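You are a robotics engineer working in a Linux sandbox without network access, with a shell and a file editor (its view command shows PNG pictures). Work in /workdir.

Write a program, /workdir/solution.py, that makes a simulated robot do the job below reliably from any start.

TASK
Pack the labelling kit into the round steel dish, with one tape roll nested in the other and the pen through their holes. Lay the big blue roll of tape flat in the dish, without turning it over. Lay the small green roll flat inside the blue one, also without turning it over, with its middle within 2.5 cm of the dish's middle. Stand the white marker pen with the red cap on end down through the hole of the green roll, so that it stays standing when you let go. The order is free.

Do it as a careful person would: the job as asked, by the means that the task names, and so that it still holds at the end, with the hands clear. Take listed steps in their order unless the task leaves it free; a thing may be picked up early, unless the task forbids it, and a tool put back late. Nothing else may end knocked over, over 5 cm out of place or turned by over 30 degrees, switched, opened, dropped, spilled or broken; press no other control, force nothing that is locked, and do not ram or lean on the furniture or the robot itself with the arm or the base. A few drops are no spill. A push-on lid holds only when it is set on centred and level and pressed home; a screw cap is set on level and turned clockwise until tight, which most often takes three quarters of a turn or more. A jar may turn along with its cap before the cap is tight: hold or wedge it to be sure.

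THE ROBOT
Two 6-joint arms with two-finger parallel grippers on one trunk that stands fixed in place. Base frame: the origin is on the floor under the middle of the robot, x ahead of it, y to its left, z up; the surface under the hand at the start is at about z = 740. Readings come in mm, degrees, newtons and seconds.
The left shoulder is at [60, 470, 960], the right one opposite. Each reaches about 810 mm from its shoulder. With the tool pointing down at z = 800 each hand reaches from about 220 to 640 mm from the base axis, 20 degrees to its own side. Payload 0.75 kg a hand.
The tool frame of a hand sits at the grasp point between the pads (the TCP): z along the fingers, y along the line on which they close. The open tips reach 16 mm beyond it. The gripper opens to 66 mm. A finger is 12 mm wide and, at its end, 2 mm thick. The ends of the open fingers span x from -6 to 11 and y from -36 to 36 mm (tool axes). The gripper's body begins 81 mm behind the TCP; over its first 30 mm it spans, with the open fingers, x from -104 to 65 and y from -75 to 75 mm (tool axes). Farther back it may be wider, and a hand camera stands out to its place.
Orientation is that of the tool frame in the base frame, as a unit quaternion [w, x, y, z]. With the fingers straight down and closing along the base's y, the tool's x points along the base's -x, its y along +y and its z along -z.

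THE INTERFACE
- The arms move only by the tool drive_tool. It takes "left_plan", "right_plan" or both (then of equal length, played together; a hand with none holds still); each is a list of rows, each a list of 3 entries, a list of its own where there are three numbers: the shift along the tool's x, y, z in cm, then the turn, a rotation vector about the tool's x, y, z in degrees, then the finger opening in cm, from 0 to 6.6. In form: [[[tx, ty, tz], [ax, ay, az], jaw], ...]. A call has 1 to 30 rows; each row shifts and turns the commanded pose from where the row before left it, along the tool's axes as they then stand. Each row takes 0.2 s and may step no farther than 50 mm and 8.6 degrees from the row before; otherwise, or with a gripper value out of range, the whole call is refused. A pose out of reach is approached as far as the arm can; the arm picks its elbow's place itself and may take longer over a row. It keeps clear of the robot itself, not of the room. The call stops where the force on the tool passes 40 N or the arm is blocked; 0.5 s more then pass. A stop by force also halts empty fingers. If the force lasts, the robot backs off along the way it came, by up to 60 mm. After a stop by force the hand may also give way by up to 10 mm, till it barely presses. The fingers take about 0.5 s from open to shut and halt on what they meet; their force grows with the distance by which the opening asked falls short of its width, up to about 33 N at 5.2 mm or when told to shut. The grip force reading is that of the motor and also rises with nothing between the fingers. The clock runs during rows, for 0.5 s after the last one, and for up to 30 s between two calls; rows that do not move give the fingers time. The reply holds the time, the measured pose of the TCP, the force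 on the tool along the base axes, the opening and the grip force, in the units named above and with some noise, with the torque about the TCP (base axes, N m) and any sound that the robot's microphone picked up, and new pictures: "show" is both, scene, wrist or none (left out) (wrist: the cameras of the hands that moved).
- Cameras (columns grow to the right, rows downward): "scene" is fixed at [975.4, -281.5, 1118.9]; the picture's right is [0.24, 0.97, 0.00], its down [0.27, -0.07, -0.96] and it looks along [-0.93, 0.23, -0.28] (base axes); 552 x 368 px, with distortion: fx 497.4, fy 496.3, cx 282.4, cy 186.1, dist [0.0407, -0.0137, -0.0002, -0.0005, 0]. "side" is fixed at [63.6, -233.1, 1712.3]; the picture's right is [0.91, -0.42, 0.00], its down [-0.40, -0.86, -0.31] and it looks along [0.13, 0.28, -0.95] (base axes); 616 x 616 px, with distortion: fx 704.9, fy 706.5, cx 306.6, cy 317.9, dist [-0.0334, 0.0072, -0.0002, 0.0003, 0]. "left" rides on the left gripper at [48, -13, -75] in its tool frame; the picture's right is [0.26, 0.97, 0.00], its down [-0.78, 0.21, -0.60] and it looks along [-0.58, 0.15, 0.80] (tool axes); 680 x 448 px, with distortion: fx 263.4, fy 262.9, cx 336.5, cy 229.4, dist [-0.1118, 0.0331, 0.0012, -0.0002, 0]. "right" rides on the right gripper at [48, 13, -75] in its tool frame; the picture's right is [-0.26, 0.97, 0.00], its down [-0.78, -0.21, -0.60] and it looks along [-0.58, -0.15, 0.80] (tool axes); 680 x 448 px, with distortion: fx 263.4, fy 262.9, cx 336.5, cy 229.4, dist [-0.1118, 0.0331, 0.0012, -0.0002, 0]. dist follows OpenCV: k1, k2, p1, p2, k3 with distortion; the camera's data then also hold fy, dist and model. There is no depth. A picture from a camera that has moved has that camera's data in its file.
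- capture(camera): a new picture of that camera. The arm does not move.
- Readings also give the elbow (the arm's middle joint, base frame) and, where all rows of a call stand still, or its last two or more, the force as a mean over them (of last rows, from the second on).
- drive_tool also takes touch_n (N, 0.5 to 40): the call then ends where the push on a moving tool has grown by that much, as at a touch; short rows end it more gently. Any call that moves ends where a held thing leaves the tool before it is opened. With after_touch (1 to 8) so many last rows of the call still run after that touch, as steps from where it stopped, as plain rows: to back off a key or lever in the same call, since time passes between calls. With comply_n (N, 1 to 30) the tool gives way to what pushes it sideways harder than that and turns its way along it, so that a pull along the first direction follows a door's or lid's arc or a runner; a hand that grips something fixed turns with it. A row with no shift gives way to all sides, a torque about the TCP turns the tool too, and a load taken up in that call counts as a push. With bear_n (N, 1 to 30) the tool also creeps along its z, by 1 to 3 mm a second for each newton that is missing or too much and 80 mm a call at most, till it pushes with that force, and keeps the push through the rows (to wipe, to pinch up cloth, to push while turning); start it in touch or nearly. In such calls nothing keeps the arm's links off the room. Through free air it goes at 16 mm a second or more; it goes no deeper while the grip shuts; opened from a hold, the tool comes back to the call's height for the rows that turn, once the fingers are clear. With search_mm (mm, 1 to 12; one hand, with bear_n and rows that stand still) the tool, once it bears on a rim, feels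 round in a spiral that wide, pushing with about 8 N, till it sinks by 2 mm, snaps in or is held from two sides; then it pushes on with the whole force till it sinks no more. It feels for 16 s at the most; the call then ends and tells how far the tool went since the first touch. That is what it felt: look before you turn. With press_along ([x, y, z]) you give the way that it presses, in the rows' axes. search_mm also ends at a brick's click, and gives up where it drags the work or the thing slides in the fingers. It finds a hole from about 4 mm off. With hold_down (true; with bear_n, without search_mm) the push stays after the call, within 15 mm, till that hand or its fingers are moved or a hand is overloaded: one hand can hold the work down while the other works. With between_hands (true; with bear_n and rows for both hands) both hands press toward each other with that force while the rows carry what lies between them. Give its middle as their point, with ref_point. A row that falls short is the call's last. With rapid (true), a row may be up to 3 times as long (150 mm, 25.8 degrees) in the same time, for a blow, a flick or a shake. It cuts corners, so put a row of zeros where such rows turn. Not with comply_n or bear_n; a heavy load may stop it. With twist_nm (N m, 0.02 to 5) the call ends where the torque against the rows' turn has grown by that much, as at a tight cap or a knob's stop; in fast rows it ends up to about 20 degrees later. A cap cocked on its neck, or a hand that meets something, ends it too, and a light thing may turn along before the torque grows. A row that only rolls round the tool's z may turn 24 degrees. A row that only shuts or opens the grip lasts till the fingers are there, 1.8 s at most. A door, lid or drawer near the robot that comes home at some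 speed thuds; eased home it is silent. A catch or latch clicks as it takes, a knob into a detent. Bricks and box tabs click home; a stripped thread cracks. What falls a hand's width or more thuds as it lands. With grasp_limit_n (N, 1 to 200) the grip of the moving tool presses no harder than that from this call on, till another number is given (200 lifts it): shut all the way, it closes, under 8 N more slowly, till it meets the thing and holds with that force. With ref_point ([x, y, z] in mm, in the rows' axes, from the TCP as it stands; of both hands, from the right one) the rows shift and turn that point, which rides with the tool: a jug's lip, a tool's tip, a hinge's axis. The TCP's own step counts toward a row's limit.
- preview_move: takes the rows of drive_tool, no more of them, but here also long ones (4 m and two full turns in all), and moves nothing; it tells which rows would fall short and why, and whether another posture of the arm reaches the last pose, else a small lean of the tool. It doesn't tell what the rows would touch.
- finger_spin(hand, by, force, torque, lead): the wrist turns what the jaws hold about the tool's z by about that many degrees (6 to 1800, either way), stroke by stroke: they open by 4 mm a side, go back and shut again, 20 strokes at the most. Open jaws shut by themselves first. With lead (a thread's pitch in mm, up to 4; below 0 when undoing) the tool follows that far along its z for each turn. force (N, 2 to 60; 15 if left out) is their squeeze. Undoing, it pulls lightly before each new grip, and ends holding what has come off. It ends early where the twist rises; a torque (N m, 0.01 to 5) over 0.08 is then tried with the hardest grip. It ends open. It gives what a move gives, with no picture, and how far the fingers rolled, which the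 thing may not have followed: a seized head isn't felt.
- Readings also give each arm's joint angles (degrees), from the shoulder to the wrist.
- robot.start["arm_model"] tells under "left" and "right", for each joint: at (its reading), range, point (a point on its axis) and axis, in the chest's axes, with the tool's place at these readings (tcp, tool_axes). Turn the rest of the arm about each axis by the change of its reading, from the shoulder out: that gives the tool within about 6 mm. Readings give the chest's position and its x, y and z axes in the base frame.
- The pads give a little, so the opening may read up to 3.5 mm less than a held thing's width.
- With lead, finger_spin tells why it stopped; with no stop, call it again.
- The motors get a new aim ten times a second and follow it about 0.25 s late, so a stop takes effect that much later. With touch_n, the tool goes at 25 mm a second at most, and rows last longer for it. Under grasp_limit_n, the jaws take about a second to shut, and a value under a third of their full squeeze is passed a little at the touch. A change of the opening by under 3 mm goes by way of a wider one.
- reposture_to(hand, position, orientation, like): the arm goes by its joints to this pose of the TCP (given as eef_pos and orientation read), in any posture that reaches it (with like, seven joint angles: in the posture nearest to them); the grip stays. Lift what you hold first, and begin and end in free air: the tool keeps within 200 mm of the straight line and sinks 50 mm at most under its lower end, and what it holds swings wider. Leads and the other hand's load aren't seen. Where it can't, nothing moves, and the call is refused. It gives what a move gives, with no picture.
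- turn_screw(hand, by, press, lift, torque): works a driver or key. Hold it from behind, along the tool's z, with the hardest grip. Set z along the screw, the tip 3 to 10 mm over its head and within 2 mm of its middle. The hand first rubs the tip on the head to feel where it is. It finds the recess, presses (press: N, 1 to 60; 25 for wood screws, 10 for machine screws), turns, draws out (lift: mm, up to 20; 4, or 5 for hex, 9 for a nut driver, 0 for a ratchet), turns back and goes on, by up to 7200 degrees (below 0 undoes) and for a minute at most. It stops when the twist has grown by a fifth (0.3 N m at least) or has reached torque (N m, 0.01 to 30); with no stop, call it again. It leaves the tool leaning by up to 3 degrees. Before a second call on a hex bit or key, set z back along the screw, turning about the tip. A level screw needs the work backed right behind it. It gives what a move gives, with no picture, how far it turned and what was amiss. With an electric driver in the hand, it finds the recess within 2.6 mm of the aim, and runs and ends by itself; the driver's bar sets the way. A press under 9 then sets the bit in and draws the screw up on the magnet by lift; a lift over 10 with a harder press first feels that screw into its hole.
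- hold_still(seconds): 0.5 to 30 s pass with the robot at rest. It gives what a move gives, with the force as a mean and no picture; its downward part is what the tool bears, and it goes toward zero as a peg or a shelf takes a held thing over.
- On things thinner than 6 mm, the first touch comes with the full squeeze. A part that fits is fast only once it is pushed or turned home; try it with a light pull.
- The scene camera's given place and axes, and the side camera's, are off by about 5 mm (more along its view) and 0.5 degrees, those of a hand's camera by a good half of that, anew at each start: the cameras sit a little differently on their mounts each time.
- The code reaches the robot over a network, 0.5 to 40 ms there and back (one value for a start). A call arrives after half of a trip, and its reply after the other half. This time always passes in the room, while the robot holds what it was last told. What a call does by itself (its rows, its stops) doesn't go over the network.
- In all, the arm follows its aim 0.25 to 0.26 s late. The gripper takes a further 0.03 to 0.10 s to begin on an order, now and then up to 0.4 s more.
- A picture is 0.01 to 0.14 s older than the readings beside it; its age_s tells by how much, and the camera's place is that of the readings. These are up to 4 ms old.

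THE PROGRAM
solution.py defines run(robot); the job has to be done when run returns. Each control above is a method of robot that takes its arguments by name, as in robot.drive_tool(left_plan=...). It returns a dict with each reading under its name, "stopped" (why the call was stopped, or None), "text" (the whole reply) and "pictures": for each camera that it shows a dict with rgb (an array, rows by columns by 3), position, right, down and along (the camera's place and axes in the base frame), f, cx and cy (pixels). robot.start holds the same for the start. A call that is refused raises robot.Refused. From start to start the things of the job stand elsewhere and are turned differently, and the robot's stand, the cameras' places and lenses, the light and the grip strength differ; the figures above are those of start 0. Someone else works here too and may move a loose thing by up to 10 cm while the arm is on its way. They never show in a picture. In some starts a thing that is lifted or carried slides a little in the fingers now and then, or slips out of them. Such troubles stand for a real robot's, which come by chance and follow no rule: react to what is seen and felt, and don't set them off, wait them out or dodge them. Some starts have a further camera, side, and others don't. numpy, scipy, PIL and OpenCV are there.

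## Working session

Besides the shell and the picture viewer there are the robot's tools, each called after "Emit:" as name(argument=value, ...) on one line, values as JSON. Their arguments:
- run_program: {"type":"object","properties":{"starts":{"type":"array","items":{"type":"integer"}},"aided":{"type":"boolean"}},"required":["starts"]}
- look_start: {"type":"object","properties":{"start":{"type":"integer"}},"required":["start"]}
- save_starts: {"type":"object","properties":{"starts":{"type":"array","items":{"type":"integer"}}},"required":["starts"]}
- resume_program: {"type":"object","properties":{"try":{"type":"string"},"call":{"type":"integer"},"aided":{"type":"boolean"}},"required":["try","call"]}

Start 0 reads:
time_s: 0.0
left_eef_pos: [352.5, 28.5, 976.3]
left_orientation: [-0.004, 0.002, 1.0, 0.008]
left_wrist_force: [-0.1, 0.7, 0.1]
left_torque: [-0.04, 0.04, 0.0]
left_opening: 66.0
left_grip_force: 0.0
left_joint angles: [56.5, 38.6, 0.0, 47.8, 0.0, 94.6, 56.3]
left_elbow: [189.0, 274.8, 1157.1]
right_eef_pos: [404.7, -356.2, 998.3]
right_orientation: [-0.005, -0.001, 1.0, -0.001]
right_wrist_force: [-0.1, -0.1, -0.5]
right_torque: [0.0, 0.04, 0.04]
right_opening: 66.0
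right_grip_force: 0.1
right_joint angles: [18.2, 2.2, 0.0, 99.3, 0.1, 79.1, 18.0]
right_elbow: [127.0, -448.0, 1257.2]
chest position: [0.0, 0.0, 960.1]
chest axes: [[1.0, -0.0002, 0.0], [0.0002, 1.0, 0.0], [0.0, 0.0, 1.0]]
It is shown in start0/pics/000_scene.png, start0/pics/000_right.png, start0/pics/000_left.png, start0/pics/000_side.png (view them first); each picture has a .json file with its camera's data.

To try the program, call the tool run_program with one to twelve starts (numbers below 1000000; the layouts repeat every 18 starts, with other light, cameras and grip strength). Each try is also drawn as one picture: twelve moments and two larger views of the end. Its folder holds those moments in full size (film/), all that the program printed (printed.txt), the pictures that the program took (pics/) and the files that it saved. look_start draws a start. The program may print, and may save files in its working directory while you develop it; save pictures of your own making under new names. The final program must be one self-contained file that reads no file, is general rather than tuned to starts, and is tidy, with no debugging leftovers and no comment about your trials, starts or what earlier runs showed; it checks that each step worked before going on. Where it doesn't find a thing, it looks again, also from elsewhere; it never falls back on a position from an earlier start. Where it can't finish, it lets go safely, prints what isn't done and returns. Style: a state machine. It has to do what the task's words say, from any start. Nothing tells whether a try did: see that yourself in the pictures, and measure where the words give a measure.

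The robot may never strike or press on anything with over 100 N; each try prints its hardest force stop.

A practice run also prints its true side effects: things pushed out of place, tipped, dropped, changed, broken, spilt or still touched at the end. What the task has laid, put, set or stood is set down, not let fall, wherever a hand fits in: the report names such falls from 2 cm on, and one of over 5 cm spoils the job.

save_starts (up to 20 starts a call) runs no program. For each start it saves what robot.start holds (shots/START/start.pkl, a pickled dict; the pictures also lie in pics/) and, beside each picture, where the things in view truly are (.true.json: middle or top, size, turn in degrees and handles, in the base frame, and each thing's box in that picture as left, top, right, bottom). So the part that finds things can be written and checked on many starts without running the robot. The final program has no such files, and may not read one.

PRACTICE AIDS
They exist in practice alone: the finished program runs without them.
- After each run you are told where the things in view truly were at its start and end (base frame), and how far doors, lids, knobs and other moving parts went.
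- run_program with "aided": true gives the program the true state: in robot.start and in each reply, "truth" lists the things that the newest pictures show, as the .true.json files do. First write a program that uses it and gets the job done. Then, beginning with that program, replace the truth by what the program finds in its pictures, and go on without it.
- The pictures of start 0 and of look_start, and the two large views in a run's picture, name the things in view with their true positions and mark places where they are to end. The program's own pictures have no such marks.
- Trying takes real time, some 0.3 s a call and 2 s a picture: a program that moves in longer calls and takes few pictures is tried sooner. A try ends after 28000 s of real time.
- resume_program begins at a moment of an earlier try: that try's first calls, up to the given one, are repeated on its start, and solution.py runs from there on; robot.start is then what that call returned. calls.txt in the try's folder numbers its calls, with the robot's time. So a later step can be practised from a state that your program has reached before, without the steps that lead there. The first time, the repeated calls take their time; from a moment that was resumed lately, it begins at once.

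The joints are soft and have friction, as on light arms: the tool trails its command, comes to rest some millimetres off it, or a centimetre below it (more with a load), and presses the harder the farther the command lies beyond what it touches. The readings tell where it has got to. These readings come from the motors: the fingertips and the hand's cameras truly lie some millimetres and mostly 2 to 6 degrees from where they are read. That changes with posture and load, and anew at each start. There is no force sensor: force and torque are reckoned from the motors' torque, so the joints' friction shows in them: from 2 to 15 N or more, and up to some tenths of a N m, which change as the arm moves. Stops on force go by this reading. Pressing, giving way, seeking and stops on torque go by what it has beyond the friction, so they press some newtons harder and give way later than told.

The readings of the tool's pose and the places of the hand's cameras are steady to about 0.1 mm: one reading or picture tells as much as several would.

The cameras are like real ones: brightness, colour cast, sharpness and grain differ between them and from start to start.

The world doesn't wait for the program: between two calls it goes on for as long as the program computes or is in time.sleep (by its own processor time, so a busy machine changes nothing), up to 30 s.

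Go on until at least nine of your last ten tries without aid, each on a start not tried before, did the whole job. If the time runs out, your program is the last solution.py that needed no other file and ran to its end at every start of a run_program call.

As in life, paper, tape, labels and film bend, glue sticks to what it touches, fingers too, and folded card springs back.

```bash
cd /workdir; ls -laR . | head -50; for f in start0/pics/*.json; do echo $f; cat $f; echo; done; nproc; free -g; python3 -c "import cv2, scipy, numpy, sys; print(cv2.__version__, scipy.__version__, numpy.__version__, sys.version)"
```

```text
.:
total 16
drwxr-xr-x  4 agent agent 4096 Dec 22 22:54 .
drwxr-xr-x 22 root  root  4096 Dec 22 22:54 ..
drwxr-xr-x  2 agent agent 4096 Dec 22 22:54 pics
drwxr-xr-x  3 agent agent 4096 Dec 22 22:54 start0

./pics:
total 8
drwxr-xr-x 2 agent agent 4096 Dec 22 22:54 .
drwxr-xr-x 4 agent agent 4096 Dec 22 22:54 ..

./start0:
total 12
drwxr-xr-x 3 agent agent 4096 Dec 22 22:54 .
drwxr-xr-x 4 agent agent 4096 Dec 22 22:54 ..
drwxr-xr-x 2 agent agent 4096 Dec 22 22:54 pics

./start0/pics:
total 1480
drwxr-xr-x 2 agent agent   4096 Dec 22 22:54 .
drwxr-xr-x 3 agent agent   4096 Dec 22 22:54 ..
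-rw-r--r-- 1 agent agent    273 Jan  1  1970 000_left.json
-rw-r--r-- 1 agent agent 360032 Jan  1  1970 000_left.png
-rw-r--r-- 1 agent agent    277 Jan  1  1970 000_right.json
-rw-r--r-- 1 agent agent 374391 Jan  1  1970 000_right.png
-rw-r--r-- 1 agent agent    276 Jan  1  1970 000_scene.json
-rw-r--r-- 1 agent agent 250561 Jan  1  1970 000_scene.png
-rw-r--r-- 1 agent agent    272 Jan  1  1970 000_side.json
-rw-r--r-- 1 agent agent 497428 Jan  1  1970 000_side.png
start0/pics/000_left.json
{"position": [305.3, 14.5, 1050.8], "right": [-0.2527, 0.9674, 0.0172], "down": [0.7824, 0.1937, 0.592], "along": [0.5694, 0.1631, -0.8058], "f": 263.4, "cx": 336.5, "cy": 229.4, "fy": 262.9, "dist": [-0.1118, 0.0331, 0.0012, -0.0002, 0], "model": "radial", "age_s": 0.034}
start0/pics/000_right.json
{"position": [357.6, -343.4, 1073.3], "right": [0.2543, 0.9671, -0.0036], "down": [0.7824, -0.2036, 0.5886], "along": [0.5684, -0.1525, -0.8085], "f": 263.4, "cx": 336.5, "cy": 229.4, "fy": 262.9, "dist": [-0.1118, 0.0331, 0.0012, -0.0002, 0], "model": "radial", "age_s": 0.03}
start0/pics/000_scene.json
{"position": [975.4, -281.5, 1118.9], "right": [0.2377, 0.9713, 0.0], "down": [0.2709, -0.0663, -0.9603], "along": [-0.9328, 0.2282, -0.2789], "f": 497.4, "cx": 282.4, "cy": 186.1, "fy": 496.3, "dist": [0.0407, -0.0137, -0.0002, -0.0005, 0], "model": "radial", "age_s": 0.039}
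start0/pics/000_side.json
{"position": [63.6, -233.1, 1712.3], "right": [0.906, -0.4232, 0.0], "down": [-0.4029, -0.8625, -0.306], "along": [0.1295, 0.2773, -0.952], "f": 704.9, "cx": 306.6, "cy": 317.9, "fy": 706.5, "dist": [-0.0334, 0.0072, -0.0002, 0.0003, 0], "model": "radial", "age_s": 0.022}
2
               total        used        free      shared  buff/cache   available
Mem:               3           0           3           0           0           3
Swap:              0           0           0
4.12.0 1.16.1 2.3.5 3.13.15 (main, Aug  5 2026, 12:25:43) [GCC 15.3.0]
```

View /workdir/start0/pics/000_scene.png

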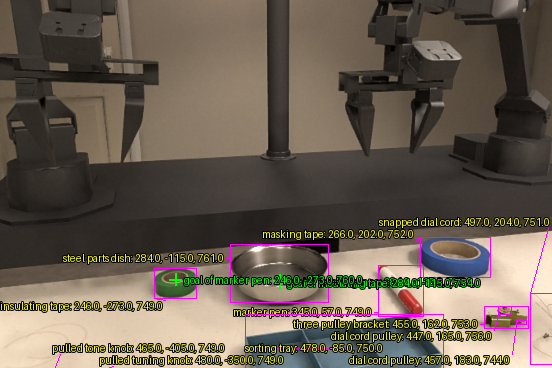

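View /workdir/start0/pics/000_right.png

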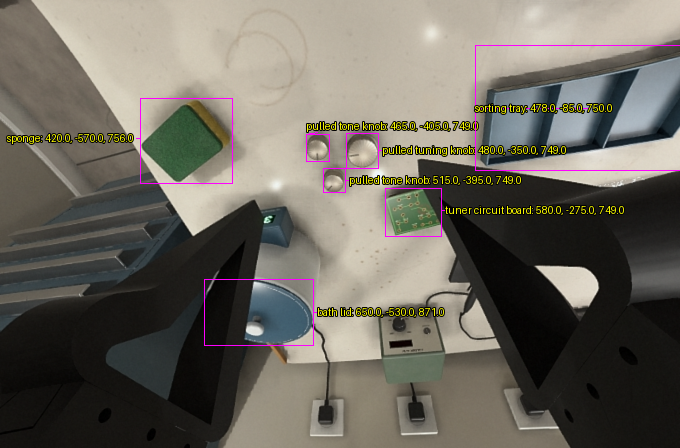

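View /workdir/start0/pics/000_left.png

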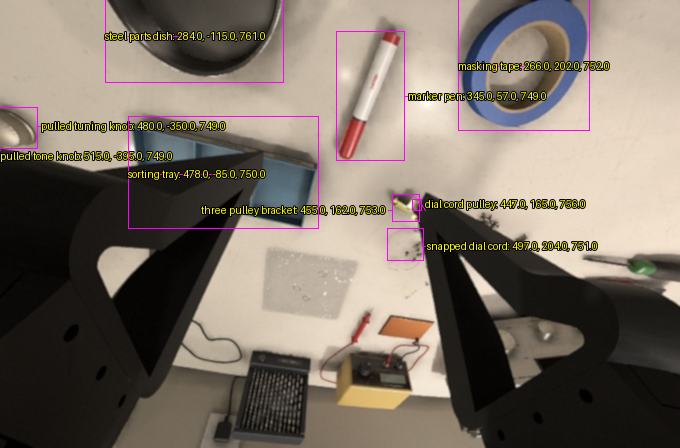

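View /workdir/start0/pics/000_side.png

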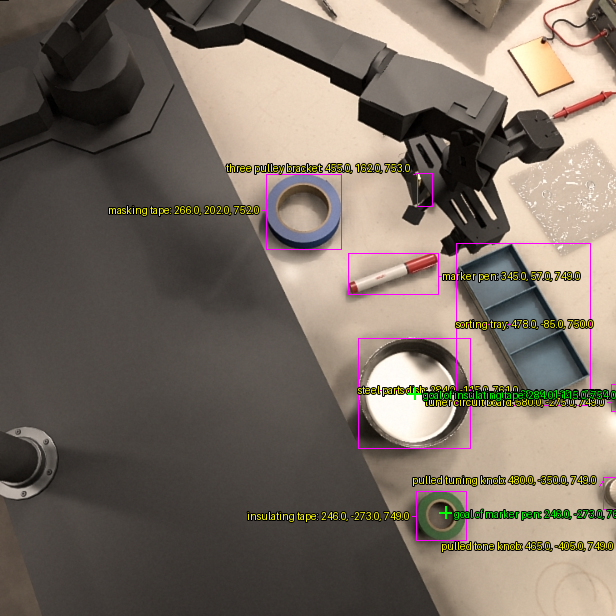

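Emit:
save_starts(starts=[0,1,2,3,4,5,6,7,8,9,10,11,12,13,14,15,16,17])

```text
shots/0: start.pkl, pics/000_scene.true.json, pics/000_right.true.json, pics/000_left.true.json, pics/000_side.true.json
shots/1: start.pkl, pics/000_scene.true.json, pics/000_right.true.json, pics/000_left.true.json, pics/000_side.true.json
shots/2: start.pkl, pics/000_scene.true.json, pics/000_right.true.json, pics/000_left.true.json, pics/000_side.true.json
shots/3: start.pkl, pics/000_scene.true.json, pics/000_right.true.json, pics/000_left.true.json, pics/000_side.true.json
shots/4: start.pkl, pics/000_scene.true.json, pics/000_right.true.json, pics/000_left.true.json, pics/000_side.true.json
shots/5: start.pkl, pics/000_scene.true.json, pics/000_right.true.json, pics/000_left.true.json, pics/000_side.true.json
shots/6: start.pkl, pics/000_scene.true.json, pics/000_right.true.json, pics/000_left.true.json, pics/000_side.true.json
shots/7: start.pkl, pics/000_scene.true.json, pics/000_right.true.json, pics/000_left.true.json, pics/000_side.true.json
shots/8: start.pkl, pics/000_scene.true.json, pics/000_right.true.json, pics/000_left.true.json, pics/000_side.true.json
shots/9: start.pkl, pics/000_scene.true.json, pics/000_right.true.json, pics/000_left.true.json, pics/000_side.true.json
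shots/10: start.pkl, pics/000_scene.true.json, pics/000_right.true.json, pics/000_left.true.json, pics/000_side.true.json
shots/11: start.pkl, pics/000_scene.true.json, pics/000_right.true.json, pics/000_left.true.json, pics/000_side.true.json
shots/12: start.pkl, pics/000_scene.true.json, pics/000_right.true.json, pics/000_left.true.json, pics/000_side.true.json
shots/13: start.pkl, pics/000_scene.true.json, pics/000_right.true.json, pics/000_left.true.json, pics/000_side.true.json
shots/14: start.pkl, pics/000_scene.true.json, pics/000_right.true.json, pics/000_left.true.json, pics/000_side.true.json
shots/15: start.pkl, pics/000_scene.true.json, pics/000_right.true.json, pics/000_left.true.json, pics/000_side.true.json
shots/16: start.pkl, pics/000_scene.true.json, pics/000_right.true.json, pics/000_left.true.json, pics/000_side.true.json
shots/17: start.pkl, pics/000_scene.true.json, pics/000_right.true.json, pics/000_left.true.json, pics/000_side.true.json
```

```bash
cd /workdir; ls shots/0 shots/0/pics; cat shots/0/pics/000_side.true.json; echo; cat shots/0/pics/000_scene.true.json; python3 -c "
import pickle, numpy as np
s=pickle.load(open('shots/0/start.pkl','rb'))
for k,v in s.items():
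    if k=='pictures':
        for c,p in v.items():
            print(c,{kk:(vv if kk!='rgb' else vv.shape) for kk,vv in p.items()})
    else: print(k,':',v)
"
```

```text
shots/0:
pics
start.pkl

shots/0/pics:
000_left.json
000_left.png
000_left.true.json
000_right.json
000_right.png
000_right.true.json
000_scene.json
000_scene.png
000_scene.true.json
000_side.json
000_side.png
000_side.true.json
{"time_s": 0.0, "things": [{"name": "masking tape", "centre": [266.0, 202.0, 752.0], "size": [112.0, 112.0, 25.0], "yaw": 118.0, "tilt": 0, "foot_top_z": [740.0, 765.0], "box": [266, 174, 341, 249]}, {"name": "steel parts dish", "centre": [284.0, -115.0, 761.0], "size": [150.0, 146.0, 42.0], "yaw": -36.0, "tilt": 0, "foot_top_z": [740.0, 782.0], "box": [358, 338, 470, 448]}, {"name": "insulating tape", "centre": [246.0, -273.0, 749.0], "size": [62.0, 62.0, 19.0], "yaw": 166.0, "tilt": 0, "foot_top_z": [740.0, 759.0], "box": [416, 491, 466, 540]}, {"name": "parts dish", "top": [284.0, -115.0, 754.0], "size": [94.0, 94.0], "yaw": -36.0}, {"name": "marker pen", "centre": [345.0, 57.0, 749.0], "size": [135.0, 20.0, 18.0], "yaw": -4.0, "tilt": 0, "foot_top_z": [740.0, 758.0], "box": [348, 253, 438, 294]}, {"name": "pulled tuning knob", "centre": [480.0, -350.0, 749.0], "size": [41.0, 41.0, 19.0], "yaw": -90.0, "tilt": 0, "foot_top_z": [740.0, 759.0], "box": [603, 477, 625, 509]}, {"name": "pulled tone knob", "centre": [465.0, -405.0, 749.0], "size": [29.0, 29.0, 19.0], "yaw": -10.0, "tilt": 0, "foot_top_z": [740.0, 759.0], "box": [619, 526, 625, 545]}, {"name": "pulled tone knob", "centre": [515.0, -395.0, 749.0], "size": [29.0, 29.0, 19.0], "yaw": -50.0, "tilt": 0, "foot_top_z": [740.0, 759.0]}, {"name": "dial cord pulley", "centre": [447.0, 165.0, 756.0], "moves": "turns", "axis":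 [-0.01, 0.0, 1.0], "pivot": [447.0, 165.0, 754.0], "now": 0.0, "shut_open": [0.0, 360.0]}, {"name": "three pulley bracket", "centre": [455.0, 162.0, 753.0], "size": [56.0, 27.0, 27.0], "yaw": -90.0, "tilt": 0, "foot_top_z": [740.0, 767.0], "box": [417, 173, 432, 206]}, {"name": "sorting tray", "centre": [478.0, -85.0, 750.0], "size": [220.0, 90.0, 20.0], "yaw": -90.0, "tilt": 0, "foot_top_z": [740.0, 760.0], "box": [456, 243, 590, 405]}, {"name": "dial cord pulley", "centre": [457.0, 183.0, 744.0], "moves": "turns", "axis": [0.01, 0.0, -1.0], "pivot": [457.0, 183.0, 746.0], "now": -0.0, "shut_open": [0.0, 360.0]}, {"name": "tuner circuit board", "centre": [580.0, -275.0, 749.0], "size": [100.0, 70.0, 18.0], "yaw": -82.0, "tilt": 0, "foot_top_z": [740.0, 758.0], "box": [611, 384, 625, 411]}, {"name": "snapped dial cord", "centre": [497.0, 204.0, 751.0], "corners": [[560.0, 175.0, 743.0], [464.0, 232.0, 763.0], [434.0, 216.0, 768.0], [525.0, 157.0, 745.0]], "top_z": 768.0}, {"name": "sponge", "centre": [420.0, -570.0, 756.0], "corners": [[463.0, -602.0, 743.0], [433.0, -518.0, 743.0], [376.0, -538.0, 757.0], [407.0, -622.0, 769.0]], "top_z": 772.0}, {"name": "bath lid", "centre": [650.0, -530.0, 871.0], "size": [158.0, 158.0, 32.0], "yaw": -90.0, "tilt": 0, "foot_top_z": [855.0, 887.0], "handles": [[650.0, -530.0, 883.0]]}]}
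{"time_s": 0.0, "things": [{"name": "masking tape", "centre": [266.0, 202.0, 752.0], "size": [112.0, 112.0, 25.0], "yaw": 118.0, "tilt": 0, "foot_top_z": [740.0, 765.0], "box": [420, 237, 490, 277]}, {"name": "steel parts dish", "centre": [284.0, -115.0, 761.0], "size": [150.0, 146.0, 42.0], "yaw": -36.0, "tilt": 0, "foot_top_z": [740.0, 782.0], "box": [230, 244, 328, 302]}, {"name": "insulating tape", "centre": [246.0, -273.0, 749.0], "size": [62.0, 62.0, 19.0], "yaw": 166.0, "tilt": 0, "foot_top_z": [740.0, 759.0], "box": [154, 268, 196, 298]}, {"name": "parts dish", "top": [284.0, -115.0, 754.0], "size": [94.0, 94.0], "yaw": -36.0}, {"name": "marker pen", "centre": [345.0, 57.0, 749.0], "size": [135.0, 20.0, 18.0], "yaw": -4.0, "tilt": 0, "foot_top_z": [740.0, 758.0], "box": [378, 265, 423, 316]}, {"name": "pulled tuning knob", "centre": [480.0, -350.0, 749.0], "size": [41.0, 41.0, 19.0], "yaw": -90.0, "tilt": 0, "foot_top_z": [740.0, 759.0], "box": [99, 371, 127, 376]}, {"name": "pulled tone knob", "centre": [465.0, -405.0, 749.0], "size": [29.0, 29.0, 19.0], "yaw": -10.0, "tilt": 0, "foot_top_z": [740.0, 759.0], "box": [52, 374, 69, 376]}, {"name": "pulled tone knob", "centre": [515.0, -395.0, 749.0], "size": [29.0, 29.0, 19.0], "yaw": -50.0, "tilt": 0, "foot_top_z": [740.0, 759.0]}, {"name": "dial cord pulley", "centre": [447.0, 165.0, 756.0], "moves": "turns", "axis": [-0.01, 0.0, 1.0], "pivot": [447.0, 165.0, 754.0], "now": 0.0, "shut_open": [0.0, 360.0], "box": [498, 306, 511, 314]}, {"name": "three pulley bracket", "centre": [455.0, 162.0, 753.0], "size": [56.0, 27.0, 27.0], "yaw": -90.0, "tilt": 0, "foot_top_z": [740.0, 767.0], "box": [484, 306, 528, 328]}, {"name": "sorting tray", "centre": [478.0, -85.0, 750.0], "size": [220.0, 90.0, 20.0], "yaw": -90.0, "tilt":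 0, "foot_top_z": [740.0, 760.0], "box": [245, 314, 443, 376]}, {"name": "dial cord pulley", "centre": [457.0, 183.0, 744.0], "moves": "turns", "axis": [0.01, 0.0, -1.0], "pivot": [457.0, 183.0, 746.0], "now": -0.0, "shut_open": [0.0, 360.0], "box": [516, 320, 526, 324]}, {"name": "tuner circuit board", "centre": [580.0, -275.0, 749.0], "size": [100.0, 70.0, 18.0], "yaw": -82.0, "tilt": 0, "foot_top_z": [740.0, 758.0]}, {"name": "snapped dial cord", "centre": [497.0, 204.0, 751.0], "corners": [[560.0, 175.0, 743.0], [464.0, 232.0, 763.0], [434.0, 216.0, 768.0], [525.0, 157.0, 745.0]], "top_z": 768.0, "box": [530, 293, 566, 364]}, {"name": "sponge", "centre": [420.0, -570.0, 756.0], "corners": [[463.0, -602.0, 743.0], [433.0, -518.0, 743.0], [376.0, -538.0, 757.0], [407.0, -622.0, 769.0]], "top_z": 772.0}, {"name": "bath lid", "centre": [650.0, -530.0, 871.0], "size": [158.0, 158.0, 32.0], "yaw": -90.0, "tilt": 0, "foot_top_z": [855.0, 887.0], "handles": [[650.0, -530.0, 883.0]]}]}stopped : None
text : time_s: 0.0
left_eef_pos: [352.5, 28.5, 976.3]
left_orientation: [-0.004, 0.002, 1.0, 0.008]
left_wrist_force: [-0.1, 0.7, 0.1]
left_torque: [-0.04, 0.04, 0.0]
left_opening: 66.0
left_grip_force: 0.0
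left_joint angles: [56.5, 38.6, 0.0, 47.8, 0.0, 94.6, 56.3]
left_elbow: [189.0, 274.8, 1157.1]
right_eef_pos: [404.7, -356.2, 998.3]
right_orientation: [-0.005, -0.001, 1.0, -0.001]
right_wrist_force: [-0.1, -0.1, -0.5]
right_torque: [0.0, 0.04, 0.04]
right_opening: 66.0
right_grip_force: 0.1
right_joint angles: [18.2, 2.2, 0.0, 99.3, 0.1, 79.1, 18.0]
right_elbow: [127.0, -448.0, 1257.2]
chest position: [0.0, 0.0, 960.1]
chest axes: [[1.0, -0.0002, 0.0], [0.0002, 1.0, 0.0], [0.0, 0.0, 1.0]]
time_s : 0.0
left_eef_pos : [352.5, 28.5, 976.3]
left_orientation : [-0.004, 0.002, 1.0, 0.008]
left_wrist_force : [-0.1, 0.7, 0.1]
left_torque : [-0.04, 0.04, 0.0]
left_opening : 66.0
left_grip_force : 0.0
left_joint angles : [56.5, 38.6, 0.0, 47.8, 0.0, 94.6, 56.3]
left_elbow : [189.0, 274.8, 1157.1]
right_eef_pos : [404.7, -356.2, 998.3]
right_orientation : [-0.005, -0.001, 1.0, -0.001]
right_wrist_force : [-0.1, -0.1, -0.5]
right_torque : [0.0, 0.04, 0.04]
right_opening : 66.0
right_grip_force : 0.1
right_joint angles : [18.2, 2.2, 0.0, 99.3, 0.1, 79.1, 18.0]
right_elbow : [127.0, -448.0, 1257.2]
chest position : [0.0, 0.0, 960.1]
chest axes : [[1.0, -0.0002, 0.0], [0.0002, 1.0, 0.0], [0.0, 0.0, 1.0]]
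scene {'position': array([ 975.4, -281.5, 1118.9]), 'right': array([0.2377, 0.9713, 0.    ]), 'down': array([ 0.2709, -0.0663, -0.9603]), 'along': array([-0.9328,  0.2282, -0.2789]), 'f': 497.4, 'cx': 282.4, 'cy': 186.1, 'fy': 496.3, 'dist': array([ 0.0407, -0.0137, -0.0002, -0.0005,  0.    ]), 'model': 'radial', 'age_s': 0.039, 'rgb': (368, 552, 3)}
right {'position': array([ 357.6, -343.4, 1073.3]), 'right': array([ 0.2543,  0.9671, -0.0036]), 'down': array([ 0.7824, -0.2036,  0.5886]), 'along': array([ 0.5684, -0.1525, -0.8085]), 'f': 263.4, 'cx': 336.5, 'cy': 229.4, 'fy': 262.9, 'dist': array([-0.1118,  0.0331,  0.0012, -0.0002,  0.    ]), 'model': 'radial', 'age_s': 0.03, 'rgb': (448, 680, 3)}
left {'position': array([ 305.3,   14.5, 1050.8]), 'right': array([-0.2527,  0.9674,  0.0172]), 'down': array([0.7824, 0.1937, 0.592 ]), 'along': array([ 0.5694,  0.1631, -0.8058]), 'f': 263.4, 'cx': 336.5, 'cy': 229.4, 'fy': 262.9, 'dist': array([-0.1118,  0.0331,  0.0012, -0.0002,  0.    ]), 'model': 'radial', 'age_s': 0.034, 'rgb': (448, 680, 3)}
side {'position': array([  63.6, -233.1, 1712.3]), 'right': array([ 0.906 , -0.4232,  0.    ]), 'down': array([-0.4029, -0.8625, -0.306 ]), 'along': array([ 0.1295,  0.2773, -0.952 ]), 'f': 704.9, 'cx': 306.6, 'cy': 317.9, 'fy': 706.5, 'dist': array([-0.0334,  0.0072, -0.0002,  0.0003,  0.    ]), 'model': 'radial', 'age_s': 0.022, 'rgb': (616, 616, 3)}
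arm_model : {'left': {'at': [56.5, 38.65, 0.0, 47.76, -0.01, 94.61, 56.28], 'range': [[-175.0, 175.0], [-104.0, 70.0], [0.0, 0.0], [2.0, 178.0], [-175.0, 175.0], [-105.0, 126.0], [-175.0, 175.0]], 'point': [[60.0, 470.0, -48.0], [60.0, 470.0, 0.0], [60.0, 470.0, 0.0], [189.1, 275.0, 197.1], [299.3, 108.5, 209.6], [354.4, 25.3, 215.9], [353.3, 26.9, 111.2]], 'axis': [[0.0, 0.0, -1.0], [0.8339, 0.552, 0.0], [0.0, 0.0, 0.0], [0.8339, 0.552, 0.0], [-0.5509, 0.8322, -0.0626], [0.8339, 0.552, 0.0003], [0.0097, -0.0151, 0.9998]], 'slides': [False, False, False, False, False, False, False], 'tcp': [352.5, 28.3, 16.2], 'tool_axes': [[-1.0, 0.003, 0.0089], [0.0031, 0.9999, 0.015], [-0.0089, 0.0151, -0.9998]]}, 'right': {'at': [18.21, 2.2, 0.0, 99.26, 0.12, 79.13, 18.04], 'range': [[-175.0, 175.0], [-104.0, 70.0], [0.0, 0.0], [2.0, 178.0], [-175.0, 175.0], [-105.0, 126.0], [-175.0, 175.0]], 'point': [[60.0, -470.0, -48.1], [60.0, -470.0, 0.0], [60.0, -470.0, 0.0], [127.5, -447.8, 297.5], [313.6, -386.5, 257.8], [406.7, -355.9, 237.9], [405.7, -356.0, 133.2]], 'axis': [[0.0, 0.0, 1.0], [-0.3126, 0.9499, 0.0], [0.0, 0.0, 0.0], [-0.3126, 0.9499, 0.0], [0.931, 0.3064, -0.1987], [-0.3122, 0.95, 0.002], [-0.0104, -0.0013, -0.9999]], 'slides': [False, False, False, False, False, False, False], 'tcp': [404.7, -356.2, 38.2], 'tool_axes': [[-1.0, -0.0019, 0.0097], [-0.0019, 1.0, -0.0013], [-0.0096, -0.0013, -1.0]]}}
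```

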